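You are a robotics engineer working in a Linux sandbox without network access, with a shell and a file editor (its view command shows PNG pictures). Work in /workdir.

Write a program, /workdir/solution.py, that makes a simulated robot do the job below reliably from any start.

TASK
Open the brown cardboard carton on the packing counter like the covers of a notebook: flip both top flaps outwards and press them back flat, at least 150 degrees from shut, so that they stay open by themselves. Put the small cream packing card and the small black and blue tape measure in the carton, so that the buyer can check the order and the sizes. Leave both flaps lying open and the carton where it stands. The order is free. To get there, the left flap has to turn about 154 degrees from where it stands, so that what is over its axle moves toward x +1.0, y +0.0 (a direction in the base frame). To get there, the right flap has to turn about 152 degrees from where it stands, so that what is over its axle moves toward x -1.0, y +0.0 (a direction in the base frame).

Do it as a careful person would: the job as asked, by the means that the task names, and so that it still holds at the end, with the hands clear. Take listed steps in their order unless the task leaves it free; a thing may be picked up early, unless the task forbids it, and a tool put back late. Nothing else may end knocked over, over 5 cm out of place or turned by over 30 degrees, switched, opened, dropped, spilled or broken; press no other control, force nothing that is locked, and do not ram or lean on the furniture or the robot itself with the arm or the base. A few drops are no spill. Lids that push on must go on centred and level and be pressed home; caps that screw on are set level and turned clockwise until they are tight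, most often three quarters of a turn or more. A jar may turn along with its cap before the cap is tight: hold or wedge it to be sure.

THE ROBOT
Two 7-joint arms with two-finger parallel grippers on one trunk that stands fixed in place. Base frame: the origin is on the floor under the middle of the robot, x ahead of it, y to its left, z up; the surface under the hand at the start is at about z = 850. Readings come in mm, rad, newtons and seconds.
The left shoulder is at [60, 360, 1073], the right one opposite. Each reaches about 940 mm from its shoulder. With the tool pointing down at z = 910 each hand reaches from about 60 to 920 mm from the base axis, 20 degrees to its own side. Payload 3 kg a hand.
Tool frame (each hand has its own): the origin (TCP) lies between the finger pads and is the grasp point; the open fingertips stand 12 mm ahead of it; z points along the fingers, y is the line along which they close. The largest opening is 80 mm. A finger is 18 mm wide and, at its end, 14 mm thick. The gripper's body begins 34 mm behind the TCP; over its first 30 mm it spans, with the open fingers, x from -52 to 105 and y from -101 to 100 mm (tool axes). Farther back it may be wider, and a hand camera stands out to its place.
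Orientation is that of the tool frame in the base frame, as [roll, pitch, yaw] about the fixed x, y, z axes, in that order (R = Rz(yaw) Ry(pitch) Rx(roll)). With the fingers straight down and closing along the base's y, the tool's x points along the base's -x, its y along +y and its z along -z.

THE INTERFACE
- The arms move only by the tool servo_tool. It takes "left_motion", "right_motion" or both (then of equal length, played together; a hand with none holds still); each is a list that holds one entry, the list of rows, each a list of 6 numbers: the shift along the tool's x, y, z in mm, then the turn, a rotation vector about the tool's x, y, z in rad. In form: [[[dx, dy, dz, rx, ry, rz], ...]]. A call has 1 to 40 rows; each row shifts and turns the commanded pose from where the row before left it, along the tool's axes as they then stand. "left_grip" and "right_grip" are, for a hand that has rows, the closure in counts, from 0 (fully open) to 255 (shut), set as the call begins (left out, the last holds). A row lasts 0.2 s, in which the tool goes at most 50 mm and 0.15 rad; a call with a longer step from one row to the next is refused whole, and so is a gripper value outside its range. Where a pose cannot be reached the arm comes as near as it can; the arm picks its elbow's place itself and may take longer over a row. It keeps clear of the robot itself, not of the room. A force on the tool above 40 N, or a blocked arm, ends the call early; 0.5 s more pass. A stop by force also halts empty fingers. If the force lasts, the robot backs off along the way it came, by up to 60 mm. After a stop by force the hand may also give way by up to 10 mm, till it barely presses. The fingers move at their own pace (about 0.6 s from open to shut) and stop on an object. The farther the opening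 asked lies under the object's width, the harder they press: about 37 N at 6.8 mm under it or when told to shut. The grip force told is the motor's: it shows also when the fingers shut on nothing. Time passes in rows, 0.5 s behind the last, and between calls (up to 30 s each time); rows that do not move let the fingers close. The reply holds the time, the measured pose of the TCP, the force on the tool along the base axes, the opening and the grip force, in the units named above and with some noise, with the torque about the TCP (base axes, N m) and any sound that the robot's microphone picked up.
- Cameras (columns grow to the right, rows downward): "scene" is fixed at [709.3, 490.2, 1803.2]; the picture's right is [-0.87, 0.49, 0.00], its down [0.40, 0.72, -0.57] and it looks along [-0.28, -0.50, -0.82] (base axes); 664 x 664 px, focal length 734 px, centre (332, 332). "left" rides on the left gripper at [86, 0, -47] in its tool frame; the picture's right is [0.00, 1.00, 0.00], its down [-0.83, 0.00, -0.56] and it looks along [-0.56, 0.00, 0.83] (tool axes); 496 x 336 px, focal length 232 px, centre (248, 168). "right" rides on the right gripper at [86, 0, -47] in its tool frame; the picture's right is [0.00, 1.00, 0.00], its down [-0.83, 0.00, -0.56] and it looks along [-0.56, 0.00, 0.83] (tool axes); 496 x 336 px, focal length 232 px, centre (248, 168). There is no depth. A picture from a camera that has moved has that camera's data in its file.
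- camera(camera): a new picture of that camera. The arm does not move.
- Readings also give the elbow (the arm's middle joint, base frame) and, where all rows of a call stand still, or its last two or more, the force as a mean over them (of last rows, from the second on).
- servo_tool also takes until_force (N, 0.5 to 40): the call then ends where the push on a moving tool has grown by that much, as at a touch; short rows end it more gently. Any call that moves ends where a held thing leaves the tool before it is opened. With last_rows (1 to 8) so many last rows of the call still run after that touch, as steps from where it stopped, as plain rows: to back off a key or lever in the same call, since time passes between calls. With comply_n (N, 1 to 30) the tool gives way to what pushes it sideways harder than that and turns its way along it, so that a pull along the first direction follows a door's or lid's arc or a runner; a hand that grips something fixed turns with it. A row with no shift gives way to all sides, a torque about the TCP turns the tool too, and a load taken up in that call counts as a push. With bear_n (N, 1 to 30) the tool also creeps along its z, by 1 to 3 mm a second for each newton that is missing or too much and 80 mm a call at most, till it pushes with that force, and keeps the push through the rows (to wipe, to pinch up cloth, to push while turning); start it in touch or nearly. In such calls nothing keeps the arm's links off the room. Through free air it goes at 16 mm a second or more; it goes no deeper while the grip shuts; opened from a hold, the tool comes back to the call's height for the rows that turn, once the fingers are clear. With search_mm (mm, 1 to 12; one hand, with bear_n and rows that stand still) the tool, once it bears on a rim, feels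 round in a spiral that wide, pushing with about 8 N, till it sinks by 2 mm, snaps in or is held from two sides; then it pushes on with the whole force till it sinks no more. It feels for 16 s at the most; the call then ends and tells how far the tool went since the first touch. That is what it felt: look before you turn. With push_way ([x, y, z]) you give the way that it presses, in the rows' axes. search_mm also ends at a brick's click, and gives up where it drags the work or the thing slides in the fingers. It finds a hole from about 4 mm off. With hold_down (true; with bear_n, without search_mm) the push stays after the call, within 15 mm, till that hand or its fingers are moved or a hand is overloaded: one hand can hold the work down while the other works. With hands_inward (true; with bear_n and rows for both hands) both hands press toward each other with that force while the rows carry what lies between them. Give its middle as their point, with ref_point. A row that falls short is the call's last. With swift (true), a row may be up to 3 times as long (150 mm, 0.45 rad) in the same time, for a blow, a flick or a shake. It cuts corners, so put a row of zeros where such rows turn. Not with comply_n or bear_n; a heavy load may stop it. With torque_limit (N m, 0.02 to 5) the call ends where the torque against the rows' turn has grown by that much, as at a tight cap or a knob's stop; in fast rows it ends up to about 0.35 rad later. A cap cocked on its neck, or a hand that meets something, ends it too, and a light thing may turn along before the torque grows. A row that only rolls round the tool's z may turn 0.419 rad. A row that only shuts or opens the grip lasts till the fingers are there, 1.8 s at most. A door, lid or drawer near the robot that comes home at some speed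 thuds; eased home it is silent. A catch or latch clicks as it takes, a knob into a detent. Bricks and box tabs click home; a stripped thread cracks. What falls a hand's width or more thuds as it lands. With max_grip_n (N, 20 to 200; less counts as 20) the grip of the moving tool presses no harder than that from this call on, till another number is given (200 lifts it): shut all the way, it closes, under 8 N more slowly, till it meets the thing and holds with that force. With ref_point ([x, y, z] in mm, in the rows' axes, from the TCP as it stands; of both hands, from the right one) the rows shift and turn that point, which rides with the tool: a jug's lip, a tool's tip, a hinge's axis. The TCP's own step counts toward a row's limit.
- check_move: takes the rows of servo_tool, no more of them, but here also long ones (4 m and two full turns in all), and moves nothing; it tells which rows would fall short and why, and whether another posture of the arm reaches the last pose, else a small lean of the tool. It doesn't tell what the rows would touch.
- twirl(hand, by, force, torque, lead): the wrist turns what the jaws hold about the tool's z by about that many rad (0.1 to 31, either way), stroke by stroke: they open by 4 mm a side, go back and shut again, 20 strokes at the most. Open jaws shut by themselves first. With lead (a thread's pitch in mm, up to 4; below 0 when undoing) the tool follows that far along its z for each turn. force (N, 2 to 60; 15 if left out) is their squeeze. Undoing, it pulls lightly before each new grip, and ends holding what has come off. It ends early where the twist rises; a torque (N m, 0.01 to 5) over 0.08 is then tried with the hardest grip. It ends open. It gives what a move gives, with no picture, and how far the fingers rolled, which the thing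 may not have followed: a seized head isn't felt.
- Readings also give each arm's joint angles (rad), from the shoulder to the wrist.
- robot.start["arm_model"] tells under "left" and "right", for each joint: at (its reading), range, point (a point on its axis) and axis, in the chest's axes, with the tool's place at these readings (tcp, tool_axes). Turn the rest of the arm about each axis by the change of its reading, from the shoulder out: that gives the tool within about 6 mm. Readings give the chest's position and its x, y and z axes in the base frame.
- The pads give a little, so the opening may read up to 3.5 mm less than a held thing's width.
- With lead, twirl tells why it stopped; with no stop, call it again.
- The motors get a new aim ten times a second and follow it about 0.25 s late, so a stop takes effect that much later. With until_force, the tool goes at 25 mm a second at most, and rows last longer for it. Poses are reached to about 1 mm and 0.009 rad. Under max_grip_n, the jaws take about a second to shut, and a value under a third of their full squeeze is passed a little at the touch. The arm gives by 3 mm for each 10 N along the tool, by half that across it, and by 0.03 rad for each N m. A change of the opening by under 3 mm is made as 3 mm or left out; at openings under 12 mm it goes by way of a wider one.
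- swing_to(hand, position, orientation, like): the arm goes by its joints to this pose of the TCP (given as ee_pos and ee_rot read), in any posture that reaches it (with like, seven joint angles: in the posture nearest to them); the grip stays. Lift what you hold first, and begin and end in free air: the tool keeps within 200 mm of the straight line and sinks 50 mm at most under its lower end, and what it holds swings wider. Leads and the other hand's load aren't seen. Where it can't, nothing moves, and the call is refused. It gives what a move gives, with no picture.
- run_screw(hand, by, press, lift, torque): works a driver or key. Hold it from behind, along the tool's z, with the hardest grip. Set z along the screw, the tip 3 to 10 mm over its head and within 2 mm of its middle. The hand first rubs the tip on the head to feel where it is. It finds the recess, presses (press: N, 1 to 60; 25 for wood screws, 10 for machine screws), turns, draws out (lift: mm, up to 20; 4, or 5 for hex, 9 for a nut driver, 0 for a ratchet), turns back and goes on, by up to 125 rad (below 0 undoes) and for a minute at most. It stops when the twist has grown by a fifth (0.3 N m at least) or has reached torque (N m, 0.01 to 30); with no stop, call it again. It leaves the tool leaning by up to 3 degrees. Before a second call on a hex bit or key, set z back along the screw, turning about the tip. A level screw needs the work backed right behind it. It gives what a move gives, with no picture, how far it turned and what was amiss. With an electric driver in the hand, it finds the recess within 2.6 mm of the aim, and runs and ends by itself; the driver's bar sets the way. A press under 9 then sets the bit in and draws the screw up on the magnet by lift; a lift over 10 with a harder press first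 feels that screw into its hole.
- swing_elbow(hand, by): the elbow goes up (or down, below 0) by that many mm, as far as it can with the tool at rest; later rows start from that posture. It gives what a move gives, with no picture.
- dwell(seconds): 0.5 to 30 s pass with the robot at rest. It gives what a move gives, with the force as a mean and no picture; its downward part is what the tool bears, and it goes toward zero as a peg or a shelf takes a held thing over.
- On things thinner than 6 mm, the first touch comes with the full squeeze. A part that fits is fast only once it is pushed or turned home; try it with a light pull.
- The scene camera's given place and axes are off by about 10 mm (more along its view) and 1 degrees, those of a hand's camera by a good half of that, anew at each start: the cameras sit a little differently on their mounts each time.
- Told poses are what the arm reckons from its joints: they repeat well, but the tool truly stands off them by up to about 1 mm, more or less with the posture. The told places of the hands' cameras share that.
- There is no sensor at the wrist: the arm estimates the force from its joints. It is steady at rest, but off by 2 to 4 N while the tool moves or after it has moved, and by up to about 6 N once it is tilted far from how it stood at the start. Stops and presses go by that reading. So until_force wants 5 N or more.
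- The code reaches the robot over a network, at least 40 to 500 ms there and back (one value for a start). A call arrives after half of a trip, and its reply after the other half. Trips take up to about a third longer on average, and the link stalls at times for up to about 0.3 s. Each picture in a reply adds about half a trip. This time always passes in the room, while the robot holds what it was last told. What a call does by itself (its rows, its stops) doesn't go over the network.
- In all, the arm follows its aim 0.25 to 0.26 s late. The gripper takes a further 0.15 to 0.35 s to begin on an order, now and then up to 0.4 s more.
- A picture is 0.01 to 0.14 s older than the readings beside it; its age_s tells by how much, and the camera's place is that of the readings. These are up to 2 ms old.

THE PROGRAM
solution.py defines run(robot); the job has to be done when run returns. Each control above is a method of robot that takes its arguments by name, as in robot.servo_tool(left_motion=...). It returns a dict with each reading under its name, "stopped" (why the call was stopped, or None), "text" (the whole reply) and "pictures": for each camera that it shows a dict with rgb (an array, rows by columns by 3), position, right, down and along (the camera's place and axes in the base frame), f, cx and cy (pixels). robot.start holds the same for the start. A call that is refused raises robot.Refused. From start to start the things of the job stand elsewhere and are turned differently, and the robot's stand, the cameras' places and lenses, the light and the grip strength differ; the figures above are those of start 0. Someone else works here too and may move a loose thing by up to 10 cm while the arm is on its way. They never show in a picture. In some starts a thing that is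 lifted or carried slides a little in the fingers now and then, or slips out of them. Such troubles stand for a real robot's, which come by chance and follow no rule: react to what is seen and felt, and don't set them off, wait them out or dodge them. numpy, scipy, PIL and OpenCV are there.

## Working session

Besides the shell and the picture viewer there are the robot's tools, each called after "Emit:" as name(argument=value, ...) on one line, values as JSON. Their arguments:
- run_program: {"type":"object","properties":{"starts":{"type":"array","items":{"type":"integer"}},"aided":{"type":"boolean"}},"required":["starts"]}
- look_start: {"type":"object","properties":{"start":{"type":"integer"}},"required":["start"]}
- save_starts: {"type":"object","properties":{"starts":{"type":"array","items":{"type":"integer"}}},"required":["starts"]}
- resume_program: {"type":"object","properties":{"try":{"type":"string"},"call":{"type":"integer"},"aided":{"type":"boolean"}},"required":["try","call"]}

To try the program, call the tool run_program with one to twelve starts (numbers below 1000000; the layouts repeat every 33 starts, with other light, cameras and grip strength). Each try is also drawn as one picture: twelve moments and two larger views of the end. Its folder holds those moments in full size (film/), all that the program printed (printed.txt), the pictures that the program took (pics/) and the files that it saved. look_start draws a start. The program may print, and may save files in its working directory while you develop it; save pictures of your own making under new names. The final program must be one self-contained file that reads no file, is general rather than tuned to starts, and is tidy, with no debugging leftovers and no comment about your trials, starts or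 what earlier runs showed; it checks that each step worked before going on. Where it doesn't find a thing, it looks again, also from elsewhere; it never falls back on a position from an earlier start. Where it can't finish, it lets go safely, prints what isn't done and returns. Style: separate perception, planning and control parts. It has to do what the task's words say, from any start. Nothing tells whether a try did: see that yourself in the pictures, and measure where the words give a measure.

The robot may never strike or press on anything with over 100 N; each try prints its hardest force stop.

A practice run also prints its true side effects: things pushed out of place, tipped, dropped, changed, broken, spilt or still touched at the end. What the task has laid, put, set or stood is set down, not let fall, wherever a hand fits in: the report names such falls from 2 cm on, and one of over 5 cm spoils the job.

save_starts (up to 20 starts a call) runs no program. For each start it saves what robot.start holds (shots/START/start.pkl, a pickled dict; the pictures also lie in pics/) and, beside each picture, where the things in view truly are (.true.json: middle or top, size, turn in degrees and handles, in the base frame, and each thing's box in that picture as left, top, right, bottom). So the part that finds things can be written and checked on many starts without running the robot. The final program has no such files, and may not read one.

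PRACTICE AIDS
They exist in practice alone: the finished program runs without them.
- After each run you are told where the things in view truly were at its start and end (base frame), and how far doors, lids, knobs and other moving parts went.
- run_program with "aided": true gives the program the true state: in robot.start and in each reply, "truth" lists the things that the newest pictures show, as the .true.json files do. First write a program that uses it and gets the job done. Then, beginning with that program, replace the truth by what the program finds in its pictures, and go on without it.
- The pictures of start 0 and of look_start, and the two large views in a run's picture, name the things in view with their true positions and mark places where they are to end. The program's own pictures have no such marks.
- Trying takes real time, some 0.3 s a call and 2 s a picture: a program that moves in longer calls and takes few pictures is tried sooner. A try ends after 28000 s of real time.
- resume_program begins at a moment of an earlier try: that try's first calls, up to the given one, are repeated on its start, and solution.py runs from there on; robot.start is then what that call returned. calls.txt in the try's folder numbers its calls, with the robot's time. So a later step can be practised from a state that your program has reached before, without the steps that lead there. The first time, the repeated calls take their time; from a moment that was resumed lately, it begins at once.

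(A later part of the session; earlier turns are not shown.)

Emit:
run_program(starts=[234,235,237,239,240,241,242,243,244,245,246,247])

```text
start 234: the program ran to its end; ended at 307 s after 155 calls; force stops 0; side effects: none; picture: runs/068_start234/film.png
truly, at the start (base frame, mm): left flap middle [667.0, 60.0, 952.0], turned to 10.8 degrees (shut 0.0, open 170.0); right flap middle [543.0, 56.0, 954.0], turned to 12.9 degrees (shut 0.0, open 170.0); packing card middle [460.0, -370.0, 850.0], turned -90.0 degrees; unsealed red-marked Brivenn t-shirt carton middle [605.0, 58.0, 895.0], turned -178.0 degrees; tape measure middle [425.0, 362.0, 883.0], turned 119.0 degrees; bagged t-shirt middle [603.0, 56.0, 917.0]; lid middle [850.0, 150.0, 1060.0], turned -90.0 degrees; bagged t-shirt middle [604.0, 59.0, 892.0]
truly, at the end (base frame, mm): left flap middle [775.0, 67.0, 951.0], turned to 169.4 degrees (shut 0.0, open 170.0); right flap middle [426.0, 50.0, 956.0], turned to 165.1 degrees (shut 0.0, open 170.0); packing card middle [615.0, -106.0, 888.0], turned 3.0 degrees; unsealed red-marked Brivenn t-shirt carton middle [600.0, 59.0, 895.0], turned -177.0 degrees; tape measure middle [539.0, 142.0, 944.0], turned 0.0 degrees; rubber stamp middle [630.0, -280.0, 889.0], turned -90.0 degrees
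truly, parts that move: left flap turns from 0 (shut) to 170 (open) degrees: 10.8 at the start, 10.7 to 169.4 on the way, 169.4 at the end; right flap turns from 0 (shut) to 170 (open) degrees: 12.9 at the start, -0 to 165.1 on the way, 165.1 at the end; cash box key turns from 0 (shut) to 90 (open) degrees: 0 at the start, 0 to 0 on the way, 0 at the end; cash box lid turns from 0 (shut) to 105 (open) degrees: -0 at the start, -0 to -0 on the way, -0 at the end; top packing counter drawer slides from 0 (shut) to 488 (open) mm: 0 at the start, 0 to 0 on the way, 0 at the end; iron heat dial turns from 0 (shut) to 270 (open) degrees: 0 at the start, 0 to 0 on the way, 0 at the end
put the tape measure in: it has slipped out of the fingers
Done.

start 235: the program ran to its end; ended at 272 s after 152 calls; force stops 0; side effects: none; picture: runs/068_start235/film.png
truly, at the start (base frame, mm): left flap middle [596.0, 57.0, 952.0], turned to 10.8 degrees (shut 0.0, open 170.0); right flap middle [472.0, 63.0, 954.0], turned to 12.9 degrees (shut 0.0, open 170.0); packing card middle [410.0, -420.0, 850.0], turned -90.0 degrees; unsealed red-marked Brivenn t-shirt carton middle [534.0, 60.0, 895.0], turned 177.0 degrees; tape measure middle [344.0, 210.0, 883.0], turned 18.0 degrees; bagged t-shirt middle [532.0, 58.0, 917.0]; lid middle [800.0, 100.0, 1060.0], turned -90.0 degrees; bagged t-shirt middle [533.0, 61.0, 892.0]
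truly, at the end (base frame, mm): left flap middle [706.0, 50.0, 953.0], turned to 168.0 degrees (shut 0.0, open 170.0); right flap middle [357.0, 72.0, 955.0], turned to 165.5 degrees (shut 0.0, open 170.0); packing card middle [530.0, -93.0, 892.0], turned -5.0 degrees; unsealed red-marked Brivenn t-shirt carton middle [531.0, 61.0, 895.0], turned 176.0 degrees; tape measure middle [540.0, 222.0, 887.0], turned -4.0 degrees; rubber stamp middle [580.0, -330.0, 889.0], turned -90.0 degrees
truly, parts that move: left flap turns from 0 (shut) to 170 (open) degrees: 10.8 at the start, 10.8 to 168 on the way, 168 at the end; right flap turns from 0 (shut) to 170 (open) degrees: 12.9 at the start, -0 to 165.5 on the way, 165.5 at the end; cash box key turns from 0 (shut) to 90 (open) degrees: 0 at the start, 0 to 0 on the way, 0 at the end; cash box lid turns from 0 (shut) to 105 (open) degrees: -0 at the start, -0 to -0 on the way, -0 at the end; iron heat dial turns from 0 (shut) to 270 (open) degrees: 0 at the start, 0 to 0 on the way, 0 at the end; top packing counter drawer slides from 0 (shut) to 488 (open) mm: 0 at the start, 0 to 0 on the way, 0 at the end
Done.

start 237: the program ran to its end; ended at 261 s after 140 calls; force stops 0; side effects: none; picture: runs/068_start237/film.png
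truly, at the start (base frame, mm): left flap middle [645.0, 139.0, 952.0], turned to 10.8 degrees (shut 0.0, open 170.0); right flap middle [615.0, 19.0, 954.0], turned to 12.9 degrees (shut 0.0, open 170.0); packing card middle [510.0, -370.0, 850.0], turned -90.0 degrees; unsealed red-marked Brivenn t-shirt carton middle [630.0, 79.0, 895.0], turned -104.0 degrees; tape measure middle [634.0, 372.0, 883.0], turned 65.0 degrees; bagged t-shirt middle [632.0, 77.0, 917.0]; bagged t-shirt middle [629.0, 78.0, 892.0]; bagged t-shirt middle [627.0, 80.0, 867.0]; lid middle [900.0, 150.0, 1060.0], turned -90.0 degrees; rubber stamp middle [680.0, -280.0, 889.0], turned -90.0 degrees
truly, at the end (base frame, mm): left flap middle [675.0, 249.0, 954.0], turned to 166.9 degrees (shut 0.0, open 170.0); right flap middle [586.0, -89.0, 952.0], turned to 169.1 degrees (shut 0.0, open 170.0); packing card middle [468.0, 111.0, 888.0], turned -105.0 degrees; unsealed red-marked Brivenn t-shirt carton middle [630.0, 80.0, 895.0], turned -105.0 degrees; tape measure middle [786.0, 39.0, 887.0], turned 73.0 degrees; rubber stamp middle [680.0, -280.0, 889.0], turned -90.0 degrees
truly, parts that move: left flap turns from 0 (shut) to 170 (open) degrees: 10.8 at the start, 2.3 to 166.9 on the way, 166.9 at the end; right flap turns from 0 (shut) to 170 (open) degrees: 12.9 at the start, 12.9 to 169.1 on the way, 169.1 at the end; cash box key turns from 0 (shut) to 90 (open) degrees: 0 at the start, 0 to 0 on the way, 0 at the end; top packing counter drawer slides from 0 (shut) to 488 (open) mm: 0 at the start, 0 to 0 on the way, 0 at the end; iron heat dial turns from 0 (shut) to 270 (open) degrees: 0 at the start, 0 to 0 on the way, 0 at the end; cash box lid turns from 0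 (shut) to 105 (open) degrees: -0 at the start, -0 to -0 on the way, -0 at the end
Done.

start 239: the program ran to its end; ended at 256 s after 129 calls; force stops 0; side effects: none; picture: runs/068_start239/film.png
truly, at the start (base frame, mm): left flap middle [492.0, 29.0, 952.0], turned to 10.8 degrees (shut 0.0, open 170.0); right flap middle [406.0, 119.0, 954.0], turned to 12.9 degrees (shut 0.0, open 170.0); packing card middle [360.0, -370.0, 850.0], turned -90.0 degrees; unsealed red-marked Brivenn t-shirt carton middle [449.0, 74.0, 895.0], turned 134.0 degrees; tape measure middle [640.0, 384.0, 883.0], turned -116.0 degrees; bagged t-shirt middle [446.0, 74.0, 917.0]; lid middle [750.0, 150.0, 1060.0], turned -90.0 degrees; rubber stamp middle [530.0, -280.0, 889.0], turned -90.0 degrees; water bottle middle [750.0, 150.0, 956.0], turned -90.0 degrees; tape dispenser middle [760.0, -70.0, 886.0], turned -90.0 degrees; iron plug middle [835.0, 490.0, 1050.0], turned -90.0 degrees
truly, at the end (base frame, mm): left flap middle [569.0, -51.0, 954.0], turned to 167.3 degrees (shut 0.0, open 170.0); right flap middle [327.0, 202.0, 955.0], turned to 165.3 degrees (shut 0.0, open 170.0); packing card middle [303.0, -13.0, 889.0], turned -46.0 degrees; unsealed red-marked Brivenn t-shirt carton middle [448.0, 76.0, 895.0], turned 134.0 degrees; tape measure middle [563.0, 188.0, 887.0], turned -46.0 degrees
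truly, parts that move: left flap turns from 0 (shut) to 170 (open) degrees: 10.8 at the start, 10.8 to 167.3 on the way, 167.3 at the end; right flap turns from 0 (shut) to 170 (open) degrees: 12.9 at the start, 0.9 to 165.3 on the way, 165.3 at the end; cash box key turns from 0 (shut) to 90 (open) degrees: 0 at the start, 0 to 0 on the way, 0 at the end; cash box lid turns from 0 (shut) to 105 (open) degrees: -0 at the start, -0 to -0 on the way, -0 at the end; top packing counter drawer slides from 0 (shut) to 488 (open) mm: 0 at the start, 0 to 0 on the way, 0 at the end; iron heat dial turns from 0 (shut) to 270 (open) degrees: 0 at the start, 0 to 0 on the way, 0 at the end
Done.

start 240: the program ran to its end; ended at 236 s after 118 calls; force stops 0; side effects: none; picture: runs/068_start240/film.png
truly, at the start (base frame, mm): left flap middle [570.0, 160.0, 952.0], turned to 10.8 degrees (shut 0.0, open 170.0); right flap middle [452.0, 120.0, 954.0], turned to 12.9 degrees (shut 0.0, open 170.0); packing card middle [410.0, -270.0, 850.0], turned -90.0 degrees; unsealed red-marked Brivenn t-shirt carton middle [511.0, 140.0, 895.0], turned -161.0 degrees; tape measure middle [523.0, 477.0, 883.0], turned 178.0 degrees; lid middle [800.0, 250.0, 1060.0], turned -90.0 degrees; bagged t-shirt middle [510.0, 138.0, 917.0]; bagged t-shirt middle [510.0, 140.0, 892.0]; rubber stamp middle [580.0, -180.0, 889.0], turned -90.0 degrees; bagged t-shirt middle [510.0, 143.0, 867.0]; water bottle middle [800.0, 250.0, 956.0], turned -90.0 degrees
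truly, at the end (base frame, mm): left flap middle [674.0, 195.0, 952.0], turned to 168.9 degrees (shut 0.0, open 170.0); right flap middle [343.0, 84.0, 955.0], turned to 165.3 degrees (shut 0.0, open 170.0); packing card middle [581.0, 1.0, 892.0], turned 19.0 degrees; unsealed red-marked Brivenn t-shirt carton middle [508.0, 139.0, 895.0], turned -161.0 degrees; tape measure middle [456.0, 292.0, 887.0], turned -163.0 degrees; rubber stamp middle [580.0, -180.0, 889.0], turned -90.0 degrees
truly, parts that move: left flap turns from 0 (shut) to 170 (open) degrees: 10.8 at the start, 10.8 to 168.9 on the way, 168.9 at the end; right flap turns from 0 (shut) to 170 (open) degrees: 12.9 at the start, -0 to 165.3 on the way, 165.3 at the end; cash box key turns from 0 (shut) to 90 (open) degrees: 0 at the start, 0 to 0 on the way, 0 at the end; cash box lid turns from 0 (shut) to 105 (open) degrees: -0 at the start, -0 to -0 on the way, -0 at the end; top packing counter drawer slides from 0 (shut) to 488 (open) mm: 0 at the start, 0 to 0 on the way, 0 at the end
Done.

start 241: the program ran to its end; ended at 317 s after 135 calls; force stops 0; side effects: none; picture: runs/068_start241/film.png
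truly, at the start (base frame, mm): left flap middle [734.0, -36.0, 952.0], turned to 10.8 degrees (shut 0.0, open 170.0); right flap middle [610.0, -32.0, 954.0], turned to 12.9 degrees (shut 0.0, open 170.0); packing card middle [510.0, -420.0, 850.0], turned -90.0 degrees; unsealed red-marked Brivenn t-shirt carton middle [672.0, -34.0, 895.0], turned 178.0 degrees; tape measure middle [471.0, 300.0, 883.0], turned -10.0 degrees; rubber stamp middle [680.0, -330.0, 889.0], turned -90.0 degrees; lid middle [900.0, 100.0, 1060.0], turned -90.0 degrees; bagged t-shirt middle [670.0, -36.0, 917.0]; bagged t-shirt middle [671.0, -33.0, 892.0]; water bottle middle [900.0, 100.0, 956.0], turned -90.0 degrees; ink pad middle [860.0, -320.0, 858.0], turned -90.0 degrees
truly, at the end (base frame, mm): left flap middle [843.0, -43.0, 951.0], turned to 170.0 degrees (shut 0.0, open 170.0); right flap middle [494.0, -24.0, 957.0], turned to 164.0 degrees (shut 0.0, open 170.0); packing card middle [669.0, -198.0, 888.0], turned -3.0 degrees; unsealed red-marked Brivenn t-shirt carton middle [667.0, -34.0, 895.0], turned 177.0 degrees; tape measure middle [675.0, 127.0, 887.0], turned -2.0 degrees; rubber stamp middle [680.0, -330.0, 889.0], turned -90.0 degrees
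truly, parts that move: left flap turns from 0 (shut) to 170 (open) degrees: 10.8 at the start, 10.8 to 170 on the way, 170 at the end; right flap turns from 0 (shut) to 170 (open) degrees: 12.9 at the start, -0 to 164 on the way, 164 at the end; cash box key turns from 0 (shut) to 90 (open) degrees: 0 at the start, 0 to 0 on the way, 0 at the end; cash box lid turns from 0 (shut) to 105 (open) degrees: -0 at the start, -0 to -0 on the way, -0 at the end; top packing counter drawer slides from 0 (shut) to 488 (open) mm: 0 at the start, 0 to 0 on the way, 0 at the end
Done.

start 242: the program ran to its end; ended at 285 s after 152 calls; force stops 0; side effects: none; picture: runs/068_start242/film.png
truly, at the start (base frame, mm): left flap middle [600.0, -29.0, 952.0], turned to 10.8 degrees (shut 0.0, open 170.0); right flap middle [536.0, 77.0, 954.0], turned to 12.9 degrees (shut 0.0, open 170.0); packing card middle [460.0, -370.0, 850.0], turned -90.0 degrees; unsealed red-marked Brivenn t-shirt carton middle [568.0, 24.0, 895.0], turned 121.0 degrees; tape measure middle [558.0, 361.0, 883.0], turned -73.0 degrees; rubber stamp middle [630.0, -280.0, 889.0], turned -90.0 degrees; lid middle [850.0, 150.0, 1060.0], turned -90.0 degrees; ink pad middle [810.0, -270.0, 858.0], turned -90.0 degrees; bagged t-shirt middle [565.0, 25.0, 917.0]; cash box key middle [706.0, -509.0, 886.0], turned to 0.0 degrees (shut 0.0, open 90.0); cash box lid middle [791.0, -510.0, 913.0], turned to -0.0 degrees (shut 0.0, open 105.0); water bottle middle [850.0, 150.0, 956.0], turned -90.0 degrees
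truly, at the end (base frame, mm): left flap middle [657.0, -127.0, 953.0], turned to 167.7 degrees (shut 0.0, open 170.0); right flap middle [479.0, 174.0, 955.0], turned to 165.7 degrees (shut 0.0, open 170.0); packing card middle [438.0, -59.0, 892.0], turned -60.0 degrees; unsealed red-marked Brivenn t-shirt carton middle [568.0, 24.0, 895.0], turned 121.0 degrees; tape measure middle [707.0, 107.0, 887.0], turned -60.0 degrees; rubber stamp middle [630.0, -280.0, 889.0], turned -90.0 degrees
truly, parts that move: left flap turns from 0 (shut) to 170 (open) degrees: 10.8 at the start, 10.8 to 167.7 on the way, 167.7 at the end; right flap turns from 0 (shut) to 170 (open) degrees: 12.9 at the start, 0.9 to 165.7 on the way, 165.7 at the end; cash box key turns from 0 (shut) to 90 (open) degrees: 0 at the start, 0 to 0 on the way, 0 at the end; cash box lid turns from 0 (shut) to 105 (open) degrees: -0 at the start, -0 to -0 on the way, -0 at the end; top packing counter drawer slides from 0 (shut) to 488 (open) mm: 0 at the start, 0 to 0 on the way, 0 at the end
put the tape measure in: it has slipped out of the fingers
Done.

start 243: the program ran to its end; ended at 254 s after 138 calls; force stops 0; side effects: none; picture: runs/068_start243/film.png
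truly, at the start (base frame, mm): left flap middle [684.0, -97.0, 952.0], turned to 10.8 degrees (shut 0.0, open 170.0); right flap middle [642.0, 20.0, 954.0], turned to 12.9 degrees (shut 0.0, open 170.0); packing card middle [560.0, -470.0, 850.0], turned -90.0 degrees; unsealed red-marked Brivenn t-shirt carton middle [663.0, -39.0, 895.0], turned 110.0 degrees; tape measure middle [706.0, 212.0, 883.0], turned 3.0 degrees; rubber stamp middle [730.0, -380.0, 889.0], turned -90.0 degrees; bagged t-shirt middle [660.0, -38.0, 917.0]; bagged t-shirt middle [663.0, -38.0, 892.0]; lid middle [950.0, 50.0, 1060.0], turned -90.0 degrees; bagged t-shirt middle [666.0, -38.0, 867.0]
truly, at the end (base frame, mm): left flap middle [724.0, -204.0, 953.0], turned to 168.3 degrees (shut 0.0, open 170.0); right flap middle [603.0, 125.0, 954.0], turned to 167.0 degrees (shut 0.0, open 170.0); packing card middle [511.0, -102.0, 888.0], turned -70.0 degrees; unsealed red-marked Brivenn t-shirt carton middle [663.0, -39.0, 895.0], turned 110.0 degrees; tape measure middle [817.0, 17.0, 887.0], turned 113.0 degrees
truly, parts that move: left flap turns from 0 (shut) to 170 (open) degrees: 10.8 at the start, 10.8 to 168.3 on the way, 168.3 at the end; right flap turns from 0 (shut) to 170 (open) degrees: 12.9 at the start, 0.9 to 167 on the way, 167 at the end; top packing counter drawer slides from 0 (shut) to 488 (open) mm: 0 at the start, 0 to 0 on the way, 0 at the end; cash box key turns from 0 (shut) to 90 (open) degrees: 0 at the start, 0 to 0 on the way, 0 at the end; cash box lid turns from 0 (shut) to 105 (open) degrees: -0 at the start, -0 to -0 on the way, -0 at the end
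Done.

start 244: the program ran to its end; ended at 421 s after 180 calls; force stops 0; side effects: none; picture: runs/068_start244/film.png
truly, at the start (base frame, mm): left flap middle [639.0, 33.0, 952.0], turned to 10.8 degrees (shut 0.0, open 170.0); right flap middle [518.0, 4.0, 954.0], turned to 12.9 degrees (shut 0.0, open 170.0); packing card middle [410.0, -370.0, 850.0], turned -90.0 degrees; unsealed red-marked Brivenn t-shirt carton middle [579.0, 18.0, 895.0], turned -167.0 degrees; tape measure middle [409.0, 377.0, 883.0], turned -135.0 degrees; lid middle [800.0, 150.0, 1060.0], turned -90.0 degrees; rubber stamp middle [580.0, -280.0, 889.0], turned -90.0 degrees; water bottle middle [800.0, 150.0, 956.0], turned -90.0 degrees; bagged t-shirt middle [578.0, 16.0, 917.0]; tumbler middle [800.0, 270.0, 896.0], turned -90.0 degrees; bagged t-shirt middle [578.0, 19.0, 892.0]; ink pad middle [760.0, -270.0, 858.0], turned -90.0 degrees; bagged t-shirt middle [579.0, 21.0, 867.0]; pen pot middle [810.0, 410.0, 899.0], turned -90.0 degrees; tape dispenser middle [810.0, -70.0, 886.0], turned -90.0 degrees
truly, at the end (base frame, mm): left flap middle [748.0, 59.0, 951.0], turned to 170.0 degrees (shut 0.0, open 170.0); right flap middle [408.0, -23.0, 955.0], turned to 166.2 degrees (shut 0.0, open 170.0); packing card middle [589.0, -149.0, 888.0], turned 13.0 degrees; unsealed red-marked Brivenn t-shirt carton middle [578.0, 18.0, 895.0], turned -167.0 degrees; tape measure middle [539.0, 174.0, 887.0], turned -166.0 degrees; rubber stamp middle [580.0, -280.0, 889.0], turned -90.0 degrees; lid middle [824.0, 160.0, 1060.0], turned -91.0 degrees
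truly, parts that move: left flap turns from 0 (shut) to 170 (open) degrees: 10.8 at the start, 10.8 to 170 on the way, 170 at the end; right flap turns from 0 (shut) to 170 (open) degrees: 12.9 at the start, -0 to 166.2 on the way, 166.2 at the end; cash box key turns from 0 (shut) to 90 (open) degrees: 0 at the start, 0 to 0 on the way, 0 at the end; cash box lid turns from 0 (shut) to 105 (open) degrees: -0 at the start, -0 to -0 on the way, -0 at the end; top packing counter drawer slides from 0 (shut) to 488 (open) mm: 0 at the start, 0 to 0 on the way, 0 at the end
put the tape measure in: it has slipped out of the fingers
put the tape measure in: it has slipped out of the fingers
put the tape measure in: it has slipped out of the fingers
Done.

start 245: the program ran to its end; ended at 252 s after 119 calls; force stops 0; side effects: none; picture: runs/068_start245/film.png
truly, at the start (base frame, mm): left flap middle [706.0, 50.0, 952.0], turned to 10.8 degrees (shut 0.0, open 170.0); right flap middle [584.0, 26.0, 954.0], turned to 12.9 degrees (shut 0.0, open 170.0); packing card middle [510.0, -370.0, 850.0], turned -90.0 degrees; unsealed red-marked Brivenn t-shirt carton middle [645.0, 38.0, 895.0], turned -169.0 degrees; tape measure middle [501.0, 350.0, 883.0], turned 20.0 degrees; bagged t-shirt middle [644.0, 36.0, 917.0]; bagged t-shirt middle [644.0, 39.0, 892.0]; lid middle [900.0, 150.0, 1060.0], turned -90.0 degrees; rubber stamp middle [680.0, -280.0, 889.0], turned -90.0 degrees
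truly, at the end (base frame, mm): left flap middle [815.0, 75.0, 951.0], turned to 169.4 degrees (shut 0.0, open 170.0); right flap middle [473.0, 1.0, 956.0], turned to 164.6 degrees (shut 0.0, open 170.0); packing card middle [659.0, -127.0, 888.0], turned 12.0 degrees; unsealed red-marked Brivenn t-shirt carton middle [644.0, 38.0, 895.0], turned -168.0 degrees; tape measure middle [609.0, 195.0, 887.0], turned 13.0 degrees; rubber stamp middle [680.0, -280.0, 889.0], turned -90.0 degrees
truly, parts that move: left flap turns from 0 (shut) to 170 (open) degrees: 10.8 at the start, 10.8 to 169.4 on the way, 169.4 at the end; right flap turns from 0 (shut) to 170 (open) degrees: 12.9 at the start, -0 to 164.6 on the way, 164.6 at the end; cash box key turns from 0 (shut) to 90 (open) degrees: 0 at the start, 0 to 0 on the way, 0 at the end; cash box lid turns from 0 (shut) to 105 (open) degrees: -0 at the start, -0 to -0 on the way, -0 at the end; top packing counter drawer slides from 0 (shut) to 488 (open) mm: 0 at the start, 0 to 0 on the way, 0 at the end
Done.

start 246: the program ran to its end; ended at 299 s after 149 calls; force stops 0; side effects: packing card was let fall 2 cm into its place; picture: runs/068_start246/film.png
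truly, at the start (base frame, mm): left flap middle [532.0, -50.0, 952.0], turned to 10.8 degrees (shut 0.0, open 170.0); right flap middle [408.0, -50.0, 954.0], turned to 12.9 degrees (shut 0.0, open 170.0); packing card middle [360.0, -470.0, 850.0], turned -90.0 degrees; unsealed red-marked Brivenn t-shirt carton middle [470.0, -50.0, 895.0], turned -180.0 degrees; tape measure middle [401.0, 196.0, 883.0], turned -120.0 degrees; lid middle [750.0, 50.0, 1060.0], turned -90.0 degrees; water bottle middle [750.0, 50.0, 956.0], turned -90.0 degrees; bagged t-shirt middle [468.0, -52.0, 917.0]; tumbler middle [750.0, 170.0, 896.0], turned -90.0 degrees; bagged t-shirt middle [469.0, -49.0, 892.0]; rubber stamp middle [530.0, -380.0, 889.0], turned -90.0 degrees; bagged t-shirt middle [470.0, -47.0, 867.0]; ink pad middle [710.0, -370.0, 858.0], turned -90.0 degrees; iron plug middle [835.0, 390.0, 1050.0], turned -90.0 degrees; pen pot middle [760.0, 310.0, 899.0], turned -90.0 degrees; tape dispenser middle [760.0, -170.0, 886.0], turned -90.0 degrees
truly, at the end (base frame, mm): left flap middle [645.0, -53.0, 951.0], turned to 170.0 degrees (shut 0.0, open 170.0); right flap middle [295.0, -48.0, 951.0], turned to 170.0 degrees (shut 0.0, open 170.0); packing card middle [491.0, 114.0, 888.0], turned 179.0 degrees; unsealed red-marked Brivenn t-shirt carton middle [470.0, -50.0, 895.0], turned 179.0 degrees; tape measure middle [466.0, -212.0, 887.0], turned 179.0 degrees; rubber stamp middle [530.0, -380.0, 889.0], turned -90.0 degrees
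truly, parts that move: left flap turns from 0 (shut) to 170 (open) degrees: 10.8 at the start, 10.8 to 170 on the way, 170 at the end; right flap turns from 0 (shut) to 170 (open) degrees: 12.9 at the start, 0 to 170 on the way, 170 at the end; cash box lid turns from 0 (shut) to 105 (open) degrees: -0 at the start, -0 to -0 on the way, -0 at the end; cash box key turns from 0 (shut) to 90 (open) degrees: 0 at the start, 0 to 0 on the way, 0 at the end; top packing counter drawer slides from 0 (shut) to 488 (open) mm: 0 at the start, 0 to 0 on the way, 0 at the end
Done.

start 247: the program ran to its end; ended at 235 s after 117 calls; force stops 0; side effects: none; picture: runs/068_start247/film.png
truly, at the start (base frame, mm): left flap middle [641.0, 59.0, 952.0], turned to 10.8 degrees (shut 0.0, open 170.0); right flap middle [517.0, 59.0, 954.0], turned to 12.9 degrees (shut 0.0, open 170.0); packing card middle [460.0, -270.0, 850.0], turned -90.0 degrees; unsealed red-marked Brivenn t-shirt carton middle [579.0, 59.0, 895.0], turned -180.0 degrees; tape measure middle [406.0, 469.0, 883.0], turned 2.0 degrees; lid middle [850.0, 250.0, 1060.0], turned -90.0 degrees; bagged t-shirt middle [577.0, 57.0, 917.0]; rubber stamp middle [630.0, -180.0, 889.0], turned -90.0 degrees; water bottle middle [850.0, 250.0, 956.0], turned -90.0 degrees
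truly, at the end (base frame, mm): left flap middle [751.0, 61.0, 952.0], turned to 168.5 degrees (shut 0.0, open 170.0); right flap middle [401.0, 58.0, 955.0], turned to 165.4 degrees (shut 0.0, open 170.0); packing card middle [545.0, -106.0, 888.0], turned 0.0 degrees; unsealed red-marked Brivenn t-shirt carton middle [576.0, 59.0, 895.0], turned -180.0 degrees; tape measure middle [575.0, 223.0, 887.0], turned 1.0 degrees; lid middle [850.0, 250.0, 1060.0], turned -90.0 degrees; rubber stamp middle [630.0, -180.0, 889.0], turned -90.0 degrees
truly, parts that move: left flap turns from 0 (shut) to 170 (open) degrees: 10.8 at the start, 10.8 to 168.5 on the way, 168.5 at the end; right flap turns from 0 (shut) to 170 (open) degrees: 12.9 at the start, -0 to 165.4 on the way, 165.4 at the end; cash box key turns from 0 (shut) to 90 (open) degrees: 0 at the start, 0 to 0 on the way, 0 at the end; cash box lid turns from 0 (shut) to 105 (open) degrees: -0 at the start, -0 to -0 on the way, -0 at the end; top packing counter drawer slides from 0 (shut) to 488 (open) mm: 0 at the start, 0 to 0 on the way, 0 at the end
Done.
```

View /workdir/runs/068_start234/film.png

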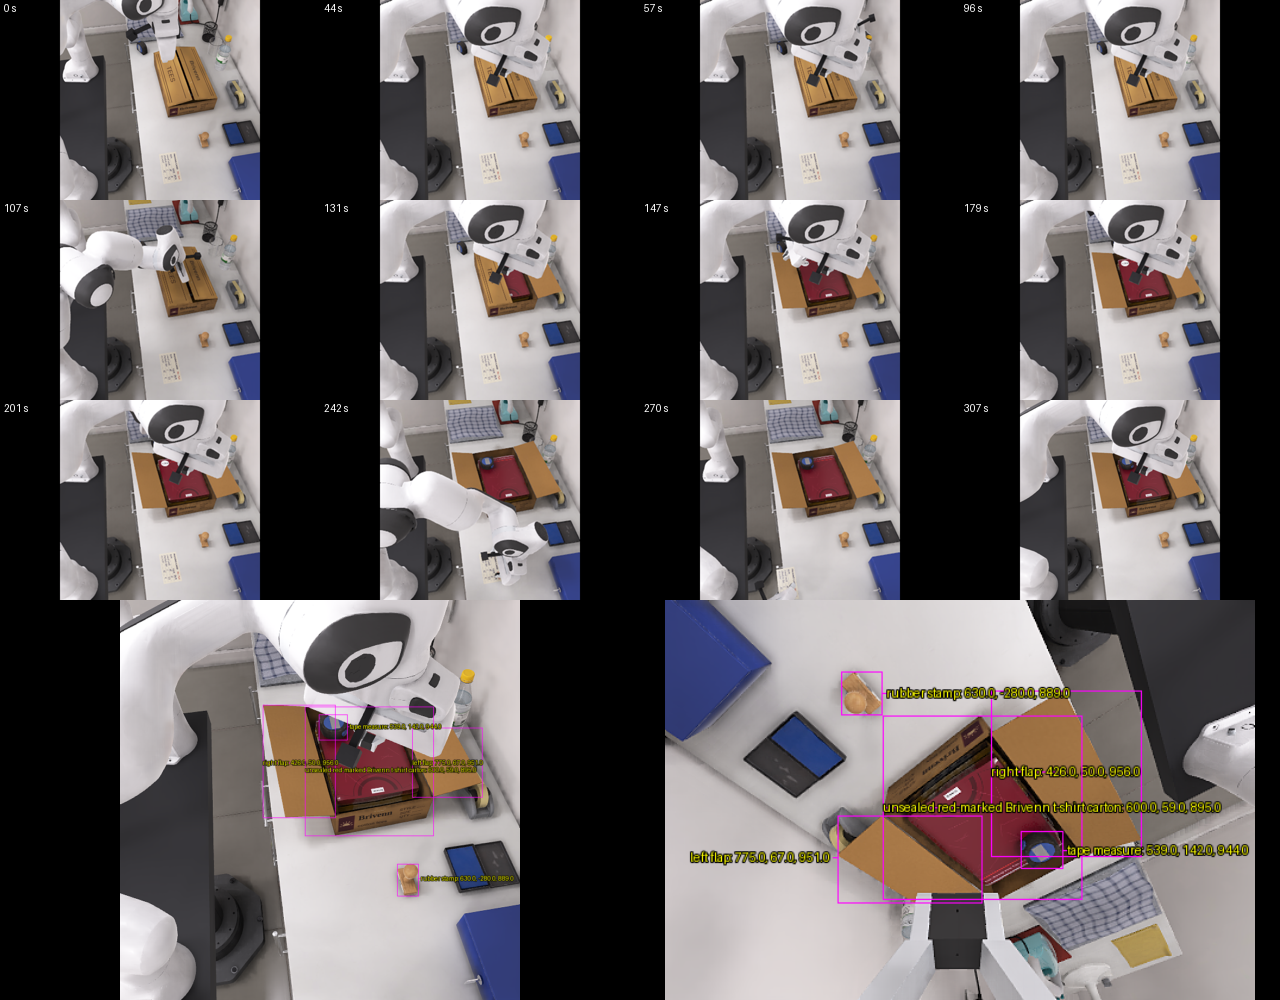

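```bash
cd /workdir; cat dev/src/40_job.py
```

```text
# ======================================================================================
# The job
# ======================================================================================

TRIES = 4           # of a step, before the other steps get their turn; it gets as many again after them
STOW = "stow the tape measure in an end of the carton"
SEARCHES = 12       # rounds of pictures, in all, for things that have got out of sight


class Job:
    def __init__(self, robot):
        self.arms, self.scene, self.tries = Arms(robot), None, Counter()
        self.doubted = []           # places where a look from close by has missed a thing
        self.chosen, self.failed = [], []   # plans: the newest of this step, and those that ended in a setback
        self.tape_set_down = False

    def do(self):
        self.survey()
        while steps := [step for step in self.steps_left() if self.tries[step[0]] < 2 * TRIES]:
            name, action = min(steps, key=lambda step: self.tries[step[0]] // TRIES)
            self.tries[name] += 1
            self.chosen = []
            try:
                action()
            except Setback as setback:
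                print(f"{name}: {setback}")
                self.failed += self.chosen
            self.stand_back()
            self.take_stock()
            if "carton" in self.scene.unseen:
                raise Setback("the carton is not in sight")

    def steps_left(self):
        """What is still to do, in the order to do it: names and actions."""
        scene, carton = self.scene, self.scene.carton
        tape_out = not (scene.stowed("tape") or scene.packed("tape") and self.tape_set_down)
        sides = [side for side in (1, -1) if carton.angle(side) < FLAP_OPEN]
        first = [side for side in sides if carton.angle(side) > deg(30)]
        if sides and not first:
            first = list(flaps_before_tape(scene, sides)) if tape_out and scene.known("tape") else sides[:1]
        steps = [(f"open the {'far' if side > 0 else 'near'} flap", partial(self.open_flap, side))
                 for side in first + [side for side in sides if side not in first]]
        if tape_out:
            steps.insert(len(first), ("put the tape measure in", self.put_tape))
        elif scene.tape.level == SHIRTS and scene.tape.upright and not sides and self.tries[STOW] < 3:
            steps.append((STOW, partial(self.put_tape, to_stow=True)))
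        if bottle_hinders(scene):
            steps.insert(0, ("stand the bottle aside", self.shift_bottle))
        if not scene.packed("card"):
            on_flap = scene.known("card") and scene.card.level == SHIRTS
            steps.append(("wipe the card in", self.wipe_card) if on_flap else ("put the card in", self.put_card))
        return steps

    # ---- Looking

    def views_from(self, stations):
        views = []
        for goals in stations:
            with suppress(Setback):
                self.arms.move_both(goals)
            views += [self.arms.look(hand) for hand in goals]
        return views

    def survey(self):
        views = [self.arms.view(hand, self.arms.state) for hand in HANDS] + self.views_from([first_poses()])
        for number in range(3):
            patches = brown_patches(views)
            middle = np.mean([self.arms.pose(hand).position for hand in HANDS], axis=0) + 150 * AHEAD
            views = views[:4] + self.views_from(survey_poses(*(patches[0] if patches else middle)[:2], number))
            self.arms.lenses = calibrate(views)
            counter, carton = find_counter(views), find_carton(views)
            if counter and carton:
                scene = self.scene = Scene(*counter, carton, self.arms.shoulders, {"tape", "card", "bottle"})
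                self.recognise(views, sorted(scene.unseen))
                self.search()
                scene.unseen.discard("bottle")
                scene.clutter = columns_under(foreign(find_clutter(views, *counter), scene))
                scene.marks = foreign(find_marks([view.without(carton.hulls()) for view in views], *counter), scene)
                scene.bottle_goal = bottle_goal(scene)
                return
        raise Setback("the carton and the counter were not found")

    def recognise(self, views, names):
        scene = self.scene
        for name in names:
            if not scene.stowed(name) and (thing := FINDERS[name](views, scene, getattr(scene, name))):
                setattr(scene, name, thing)
                scene.unseen.discard(name)

    def search(self):
        """Look from other places, as long as a thing is unseen."""
        scene = self.scene
        for _ in range(3):
            if scene.unseen and self.tries["search"] < SEARCHES:
                self.tries["search"] += 1
                names, number = [name for name in FINDERS if name in scene.unseen], self.tries["search"] % 3
                guesses = [thing.middle for name in names if (thing := getattr(scene, name))]
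                stations = [spot_pose(guess, scene.carton.y, number) for guess in guesses]
                self.recognise(self.views_from(stations + survey_poses(scene.carton.x, scene.carton.y, number)), names)

    def take_stock(self):
        self.scene.unseen.add("carton")
        self.recognise([self.arms.look(hand) for hand in HANDS], FINDERS)
        self.search()

    def see(self, hand, name, tolerance=np.inf):
        """What this hand's camera shows of a thing, which has to be within a tolerance of its known place.

        From close by it may be hidden. So where it is missed, but then seen again from afar, that holds.
        """
        known = getattr(self.scene, name)
        seen = FINDERS[name]([self.arms.look(hand)], self.scene, known)
        if seen and np.linalg.norm(seen.middle - known.middle) < tolerance:
            return seen
        if any(np.linalg.norm(place - known.middle) < SAME_PLACE for place in self.doubted):
            return known
        self.doubted.append(known.middle)
        self.scene.unseen.add(name)
        raise Setback(f"the {name} is not where it was")

    # ---- Getting about

    def choose(self, plans, load=None):
        """The best of these plans that the arm can follow, and the way to its start."""
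        arms = self.arms
        for plan in ranked(self.scene, plans, {hand: arms.pose(hand) for hand in HANDS}, self.failed)[:30]:
            opening = plan.opening if load is None else arms.opening(plan.hand)
            for route in routes(self.scene, arms.pose(plan.hand), plan.start, opening, load):
                if arms.can_follow(plan.hand, route + plan.path[1:]):
                    self.chosen = [plan]
                    return plan, route
        raise Setback("there is no room for the hand, or no arm reaches")

    def approach(self, name, plans):
        """Go to the start of the best plan and look from there, till what is seen leaves the plan as it is."""
        if name in self.scene.unseen:
            raise Setback(f"the {name} is not in sight")
        plan, route = self.choose(plans())
        for _ in range(4):
            hand = plan.hand
            self.arms.move(hand, route, opening=plan.opening)
            setattr(self.scene, name, self.see(hand, name))
            plan, route = self.choose(plan for plan in plans() if plan.hand == hand)
            if self.arms.pose(hand).distance(plan.start) < 25:
                break
        self.arms.move(hand, route, SLOW, plan.opening)
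        return plan

    def carry(self, plans, load):
        """Take a load to above the best of these places that the arm does get to; gives that plan."""
        plans = list(plans)
        for _ in range(3):
            place, route = self.choose(plans, load)
            try:
                self.arms.move(place.hand, route, 30.0)
                return place
            except Lost:
                raise
            except Setback as setback:
                print(f"carry: {setback}")
                plans = [plan for plan in plans if plan.start.distance(place.start) > 60]
        raise Setback("no place in the carton was reached")

    def stand_back(self):
        """Take both hands up and aside, to where they watch the carton."""
        for hand, goal in watch_poses(self.scene.carton.x, self.scene.carton.y).items():
            for _ in range(3):
                try:
                    if self.arms.pose(hand).distance(goal) > 40:
                        self.withdraw(hand, goal)
                    elif self.arms.wound_up(hand):
                        self.arms.swing(hand, goal)
                except Setback as setback:
                    print(f"stand back: {setback}")
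            if self.arms.opening(hand) > 5:
                self.arms.grip(hand, SHUT)

    def withdraw(self, hand, goal):
        """Back out from among the things, and go to a pose; by the joints, if the arm can follow no way there."""
        arms, pose = self.arms, self.arms.pose(hand)
        if pose.position[2] < HINGE + 60:
            clear = pose.shifted(-20 * pose.axes[:, 2])
            arms.feel(hand, [clear, clear.shifted(60 * UP)], SLOW)
        for route in routes(self.scene, arms.pose(hand), goal, arms.opening(hand)):
            if arms.can_follow(hand, route):
                arms.move(hand, route)
                return
        arms.feel(hand, [aloft(arms.pose(hand), arms.shoulders[hand])], FAST)
        if arms.pose(hand).position[2] > HINGE + 80:
            arms.swing(hand, goal)

    @contextmanager
    def gripping(self, pick, load):
        """Shut the fingers; if what follows goes wrong, set their load down where it was taken from."""
        arms, hand, origin = self.arms, pick.hand, self.arms.pose(pick.hand)
        try:
            arms.grip(hand, SHUT)
            yield
        except Lost:
            raise
        except Setback:
            if arms.pose(hand).distance(origin) > 6:
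                here, above = arms.pose(hand), origin.shifted(2 * SLIDE * UP)
                ways = routes(self.scene, here, above, arms.opening(hand), load)
                arms.move(hand, next(ways, arch(here, above, HINGE + 150, False)), 30.0)
                arms.move(hand, [origin.shifted(SLIDE * UP)], SLOW)
                arms.set_down(hand, origin)
            arms.grip(hand, pick.opening)
            raise

    # ---- The steps

    def shift_bottle(self):
        plan = self.approach("bottle", partial(bottle_moves, self.scene))
        arms, hand = self.arms, plan.hand
        _, grasp, over, (down,), away = plan.legs
        arms.move(hand, grasp, SLOW, until_force=GUARD)
        self.see(hand, "bottle", SAME_PLACE)
        self.scene.guess("bottle", plan.goal)
        try:
            arms.grip(hand, SHUT)
            if arms.opening(hand) < CAP_RADIUS:
                raise Lost("the bottle is not in the fingers")
            arms.move(hand, over, 3.0)
            arms.set_down(hand, down)
        finally:
            arms.grip(hand, WIDE)
        arms.move(hand, away, SLOW)
        self.recognise([arms.look(hand)], ["bottle"])

    def open_flap(self, side):
        plan = self.approach("carton", partial(flap_plans, self.scene, side))
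        _, near, dip, hook, swing, flat, away = plan.legs
        arms, hand = self.arms, plan.hand
        arms.move(hand, near)
        arms.move(hand, dip, GENTLE, until_force=GUARD)
        arms.move(hand, hook, GENTLE)
        arms.move(hand, swing, 18.0)
        arms.move(hand, flat, GENTLE)
        self.scene.guess("carton", self.scene.carton.with_angle(side, FLAP_FLAT))
        arms.move(hand, away)

    def put_tape(self, to_stow=False):
        scene, arms = self.scene, self.arms
        if max(scene.carton.angle(-1), scene.carton.angle(1)) < deg(120):
            raise Setback("the carton is shut")
        pick = self.approach("tape", partial(tape_picks, scene, to_stow))
        hand, grasp = pick.hand, pick.legs[1][0]
        arms.move(hand, [grasp], SLOW, until_force=GUARD)
        self.see(hand, "tape", SAME_PLACE)
        scene.unseen.add("tape")
        places = [*tape_slots(scene, pick, end_costs(scene)), *tape_rests(scene, pick, corner_costs(scene))]
        load = grasp.local(np.concatenate([scene.tape.hull(), scene.tape.hull() - SLIDE * UP]))
        with self.gripping(pick, load):
            self.check_tape(hand)
            arms.move(hand, [grasp.shifted(12 * UP), pick.start], SLOW)
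            place = self.carry(places, load)
            _, lower, (down,), away = place.legs
            scene.guess("tape", place.goal)
            arms.move(hand, lower, GENTLE, until_force=GUARD)
            self.check_tape(hand)
            arms.set_down(hand, down)
            self.check_tape(hand)
        arms.grip(hand, pick.opening)
        self.tape_set_down = True
        arms.move(hand, away, SLOW)
        self.recognise([arms.look(hand)], ["tape"])

    def check_tape(self, hand):
        if self.arms.opening(hand) < TAPE_THICKNESS - 10:
            raise Lost("the tape measure is not in the fingers")

    def put_card(self):
        scene, arms = self.scene, self.arms
        if min(scene.carton.angle(-1), scene.carton.angle(1)) < deg(120):
            raise Setback("the carton is not open")
        pick = self.slide_card()
        hand, (card, skew) = pick.hand, pick.goal
        _, under, lift, away = pick.legs
        scene.guess("card", card)
        arms.move(hand, under, 8.0, until_force=GUARD)
        arms.move(hand, lift, GENTLE)
        with self.gripping(pick, scooped_card(skew)):
            arms.move(hand, away[:1], SLOW)
            if card_near([arms.look(hand)], scene, card):
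                raise Setback("the card still lies on the counter")
            arms.move(hand, away[1:], 25.0)
            for _ in range(3):
                held = self.inspect_card(hand, skew)
                place = self.carry(card_places(scene, hand, held, np.sign(skew)), held)
                if not arms.feel(hand, place.legs[1], SLOW, until_force=GUARD):
                    break
                arms.move(hand, place.legs[0], SLOW)
        scene.guess("card", place.goal)
        arms.grip(hand, AJAR)
        arms.move(hand, place.legs[2], SLOW)
        self.recognise([arms.look(hand)], ["card"])

    def inspect_card(self, hand, skew):
        """Show the card, which may have slid in the fingers, to the other hand; gives its corners in the tool frame."""
        arms, other, scooped = self.arms, OTHER[hand], scooped_card(skew)
        self.carry(card_shows(self.scene, hand, skew), scooped)
        view, = self.views_from([{other: watch_pose_on(other, self.scene.carton, arms.pose(hand).position)}])
        held = find_held_card(view, arms.pose(hand))
        return scooped if held is None else held

    def wipe_card(self):
        wipe = self.approach("card", partial(card_wipes, self.scene))
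        arms, hand = self.arms, wipe.hand
        _, (touch,), slide, away = wipe.legs
        arms.move(hand, [touch.shifted(15 * UP)], 25.0)
        arms.move(hand, [touch], GENTLE)
        self.scene.guess("card", wipe.goal)
        arms.drag(hand, touch, slide, 6.0)
        arms.move(hand, away, 25.0)

    def slide_card(self):
        """Slide the card till it overhangs the counter's edge; gives the plan to scoop it up, begun."""
        scene, arms = self.scene, self.arms
        if not scene.known("card"):
            raise Setback("the card is not in sight")
        station, _ = self.choose(card_stations(scene))
        hand, goal = station.hand, station.goal[0]
        for _ in range(8):
            card = scene.card
            if -3 < card.x - goal.x < 4 and abs(card.y - goal.y) < 10 and abs(card.yaw) < deg(5):
                pick, route = self.choose(card_scoops(scene, card, [hand]))
                arms.move(hand, route, opening=WIDE)
                self.see(hand, "card", SAME_PLACE)
                return pick
            stroke = self.approach("card", partial(card_strokes, scene, goal, hand))
            _, (touch,), slide, away = stroke.legs
            arms.move(hand, [touch.shifted(15 * UP)], 25.0)
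            arms.move(hand, [touch], GENTLE)
            self.see(hand, "card", SAME_PLACE)
            scene.guess("card", stroke.goal)
            arms.drag(hand, touch, slide, 7.0)
            arms.move(hand, [slide[-1].shifted(6 * UP)] + away, 25.0)
            self.recognise([arms.look(hand)], ["card"])
            if not scene.known("card"):
                break
        raise Setback("the card did not come to the edge")


def run(robot):
    job = Job(robot)
    try:
        job.do()
    except Setback as setback:
        print(f"Stopped: {setback}")
    left = [name for name, _ in job.steps_left()] if job.scene else ["all of the job"]
    print("Not done: " + ", ".join(left) if left else "Done.")
```

```bash
cd /workdir; cut -c1-170 runs/068_start234/calls.txt | sed -n 60,112p; echo; cat runs/068_start234/printed.txt; ls runs/068_start234/pics | wc -l
```

```text
60 147.5 s check_move
61 150.9 s servo_tool
62 151.0 s camera
63 151.3 s camera
64 158.1 s check_move
65 162.1 s servo_tool
66 162.2 s camera
67 168.9 s check_move
68 169.7 s servo_tool
69 173.3 s servo_tool
70 173.4 s camera
71 175.5 s servo_tool
72 177.3 s servo_tool
73 177.5 s check_move
74 179.4 s servo_tool
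75 179.5 s check_move
76 182.9 s servo_tool
77 183.0 s camera
78 183.2 s camera
79 186.2 s check_move
80 190.2 s servo_tool
81 190.3 s camera
82 193.9 s check_move
83 198.1 s servo_tool
84 198.2 s camera
85 201.0 s check_move
86 201.8 s servo_tool
87 205.4 s servo_tool
88 205.5 s camera
89 207.9 s servo_tool
90 209.7 s servo_tool
91 209.8 s check_move
92 214.6 s servo_tool
93 216.6 s servo_tool
94 221.6 s servo_tool
95 223.0 s servo_tool
96 224.6 s servo_tool
97 224.7 s camera
98 224.9 s check_move
99 228.4 s servo_tool
100 230.2 s servo_tool
101 230.3 s camera
102 230.5 s camera
103 234.1 s check_move
104 234.6 s check_move
105 238.9 s servo_tool
106 239.0 s camera
107 239.5 s check_move
108 240.3 s servo_tool
109 241.8 s servo_tool
110 243.0 s servo_tool
111 243.1 s camera
112 245.0 s servo_tool

put the tape measure in: it has slipped out of the fingers
Done.
92
```

```bash
cd /workdir; cut -c1-170 runs/068_start246/calls.txt | tail -28; ls runs/068_start246/pics | tail -22; cat dev/src/30_control.py
```

```text
122 232.4 s check_move
123 238.1 s servo_tool
124 239.6 s servo_tool
125 239.9 s camera
126 240.5 s check_move
127 240.8 s check_move
128 250.6 s servo_tool
129 252.1 s servo_tool
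130 257.0 s servo_tool
131 258.9 s servo_tool
132 259.1 s check_move
133 266.7 s servo_tool
134 267.6 s servo_tool
135 267.8 s camera
136 268.5 s check_move
137 273.6 s servo_tool
138 278.7 s servo_tool
139 280.3 s servo_tool
140 282.4 s servo_tool
141 282.6 s camera
142 283.1 s check_move
143 285.0 s servo_tool
144 285.2 s check_move
145 290.4 s servo_tool
146 296.1 s swing_to
147 297.9 s servo_tool
148 298.1 s camera
149 298.5 s camera
124_right.json
124_right.png
127_right.json
127_right.png
133_right.json
133_right.png
137_right.json
137_right.png
140_right.json
140_right.png
146_right.json
146_right.png
152_left.json
152_left.png
164_left.json
164_left.png
171_right.json
171_right.png
179_left.json
179_left.png
180_right.json
180_right.png
# ======================================================================================
# Control
# ======================================================================================

FAST, SLOW, GENTLE = 40.0, 15.0, 5.0    # mm a row
GUARD = 12.0                            # N; a push that ends a move near things


def rows_along(path, step, angle):
    poses = path[:1] + in_steps(path, step, angle)
    return [[float(value) for value in (*a.local(b.position), *a.turn_to(b))] for a, b in zip(poses, poses[1:])]


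def grip_counts(opening):
    return int(round(255 * (1 - opening / WIDE)))


class Arms:
    """The two arms and their cameras."""

    def __init__(self, robot):
        self.robot, self.state = robot, robot.start
        self.lenses = {hand: Lens() for hand in HANDS}
        chest = np.array(robot.start["chest position"])
        self.shoulders = {hand: chest + robot.start["arm_model"][hand]["point"][0] for hand in HANDS}

    def pose(self, hand):
        return Pose(np.array(self.state[hand + "_ee_pos"], float),
                    Rotation.from_euler("xyz", self.state[hand + "_ee_rot"]).as_matrix())

    def opening(self, hand):
        return float(self.state[hand + "_gripper_width"])

    def wound_up(self, hand):
        """Whether the shoulder's joints have turned against each other, which takes the first one near its end."""
        return abs(self.state[hand + "_joint angles"][2]) > 0.6

    def view(self, hand, reply):
        return View(reply["pictures"][hand], hand, self.opening(hand), self.lenses[hand])

    def look(self, hand):
        return self.view(hand, self.robot.camera(camera=hand))

    def can_follow(self, hand, path):
        rows = rows_along([self.pose(hand)] + path, 1000.0, 2.0)
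        try:
            return "would fall short" not in self.robot.check_move(**{hand + "_motion": [rows]})["text"]
        except self.robot.Refused:
            return False

    def servo(self, **arguments):
        """One call of the servo; gives why it was stopped, or None."""
        try:
            self.state = self.robot.servo_tool(**arguments)
        except self.robot.Refused as refusal:
            raise Setback(f"a move was refused: {refusal}") from refusal
        if "left the tool" in (self.state["stopped"] or ""):
            raise Lost("it has slipped out of the fingers")
        return self.state["stopped"]

    def feel(self, hand, path, step, opening=None, **options):
        """Follow a path as far as the tool gets; gives why it was stopped, or None."""
        rows = rows_along([self.pose(hand)] + path, step, 0.13)
        if opening is not None:
            options[hand + "_grip"] = grip_counts(opening)
        for first in range(0, len(rows), 40):
            stopped = self.servo(**{hand + "_motion": [rows[first:first + 40]]}, **options)
            if stopped:
                return stopped
        return None

    def move(self, hand, path, step=FAST, opening=None, **options):
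        stopped = self.feel(hand, path, step, opening, **options)
        if stopped or self.pose(hand).distance(path[-1]) > 15:
            raise Setback(stopped or f"the {hand} hand fell short")

    def move_both(self, goals):
        """Take both hands, with shut fingers, straight to poses in free air, as near as they get."""
        rows = {hand: rows_along([self.pose(hand), goal], FAST, 0.13)[:40] for hand, goal in goals.items()}
        count = max(len(part) for part in rows.values())
        self.servo(**{hand + "_motion": [part + [[0.0] * 6] * (count - len(part))] for hand, part in rows.items()},
                   **{hand + "_grip": grip_counts(SHUT) for hand in goals})

    def swing(self, hand, goal):
        """Go by the joints, into the posture that is most like the one at the start."""
        orientation = Rotation.from_matrix(goal.axes).as_euler("xyz").tolist()
        try:
            self.state = self.robot.swing_to(hand=hand, position=goal.position.tolist(), orientation=orientation,
                                             like=list(self.robot.start[hand + "_joint angles"]))
        except self.robot.Refused as refusal:
            raise Setback(f"a swing was refused: {refusal}") from refusal

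    def grip(self, hand, opening):
        self.servo(**{hand + "_motion": [[[0.0] * 6] * 3], hand + "_grip": grip_counts(opening)})

    def drag(self, hand, start, path, force):
        """From `start`, just above a surface: press down on it, and keep pressing along a path."""
        push = {"bear_n": force, "push_way": (-UP @ start.axes).tolist()}
        stopped = self.servo(**{hand + "_motion": [[[0.0] * 6] * 6]}, **push)
        sunk = (self.pose(hand).position - start.position) * UP
        if stopped or abs(sunk[2]) > 12:
            raise Setback(stopped or "the fingers did not bear on the card")
        self.move(hand, [pose.shifted(sunk) for pose in path], 8.0, **push)

    def set_down(self, hand, goal):
        """Lower what the hand holds till it touches, which is expected at `goal`, a little below."""
        for _ in range(4):
            before = self.pose(hand).position[2]
            self.feel(hand, [goal.shifted(-6 * UP)], 2.0, until_force=6)
            height = self.pose(hand).position[2]
            if height < goal.position[2] + 2 or height > before - 1.5:
                return
```

```bash
cd /workdir; python3 - <<'E'
from PIL import Image
import glob
def sheet(files,out,cols=4):
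    ims=[Image.open(f).convert('RGB').resize((496,336)) for f in files]
    rows=(len(ims)+cols-1)//cols
    S=Image.new('RGB',(496*cols,336*rows))
    from PIL import ImageDraw
    for i,(im,f) in enumerate(zip(ims,files)):
        ImageDraw.Draw(im).text((4,4),f.split('/')[-1],fill=(255,255,0))
        S.paste(im,(496*(i%cols),336*(i//cols)))
    S.save(out)
fs=sorted(glob.glob('runs/068_start234/pics/*.png'))
print([f.split('/')[-1] for f in fs])
sheet(fs[20:32],'/tmp/s234.png')
fs=sorted(glob.glob('runs/068_start246/pics/*.png'))
sheet(fs[-6:],'/tmp/s246.png',3)
E
```

```text
['000_left.png', '000_right.png', '000_scene.png', '002_left.png', '003_right.png', '005_left.png', '006_right.png', '009_left.png', '010_right.png', '012_left.png', '013_right.png', '016_left.png', '017_right.png', '022_left.png', '026_left.png', '034_left.png', '039_left.png', '040_right.png', '044_right.png', '059_left.png', '060_right.png', '064_left.png', '077_left.png', '078_right.png', '082_left.png', '087_left.png', '095_left.png', '096_right.png', '100_left.png', '103_left.png', '108_left.png', '118_left.png', '123_left.png', '124_right.png', '128_right.png', '134_right.png', '138_right.png', '141_right.png', '147_right.png', '151_right.png', '154_right.png', '160_right.png', '166_left.png', '172_right.png', '181_left.png', '182_right.png']
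```

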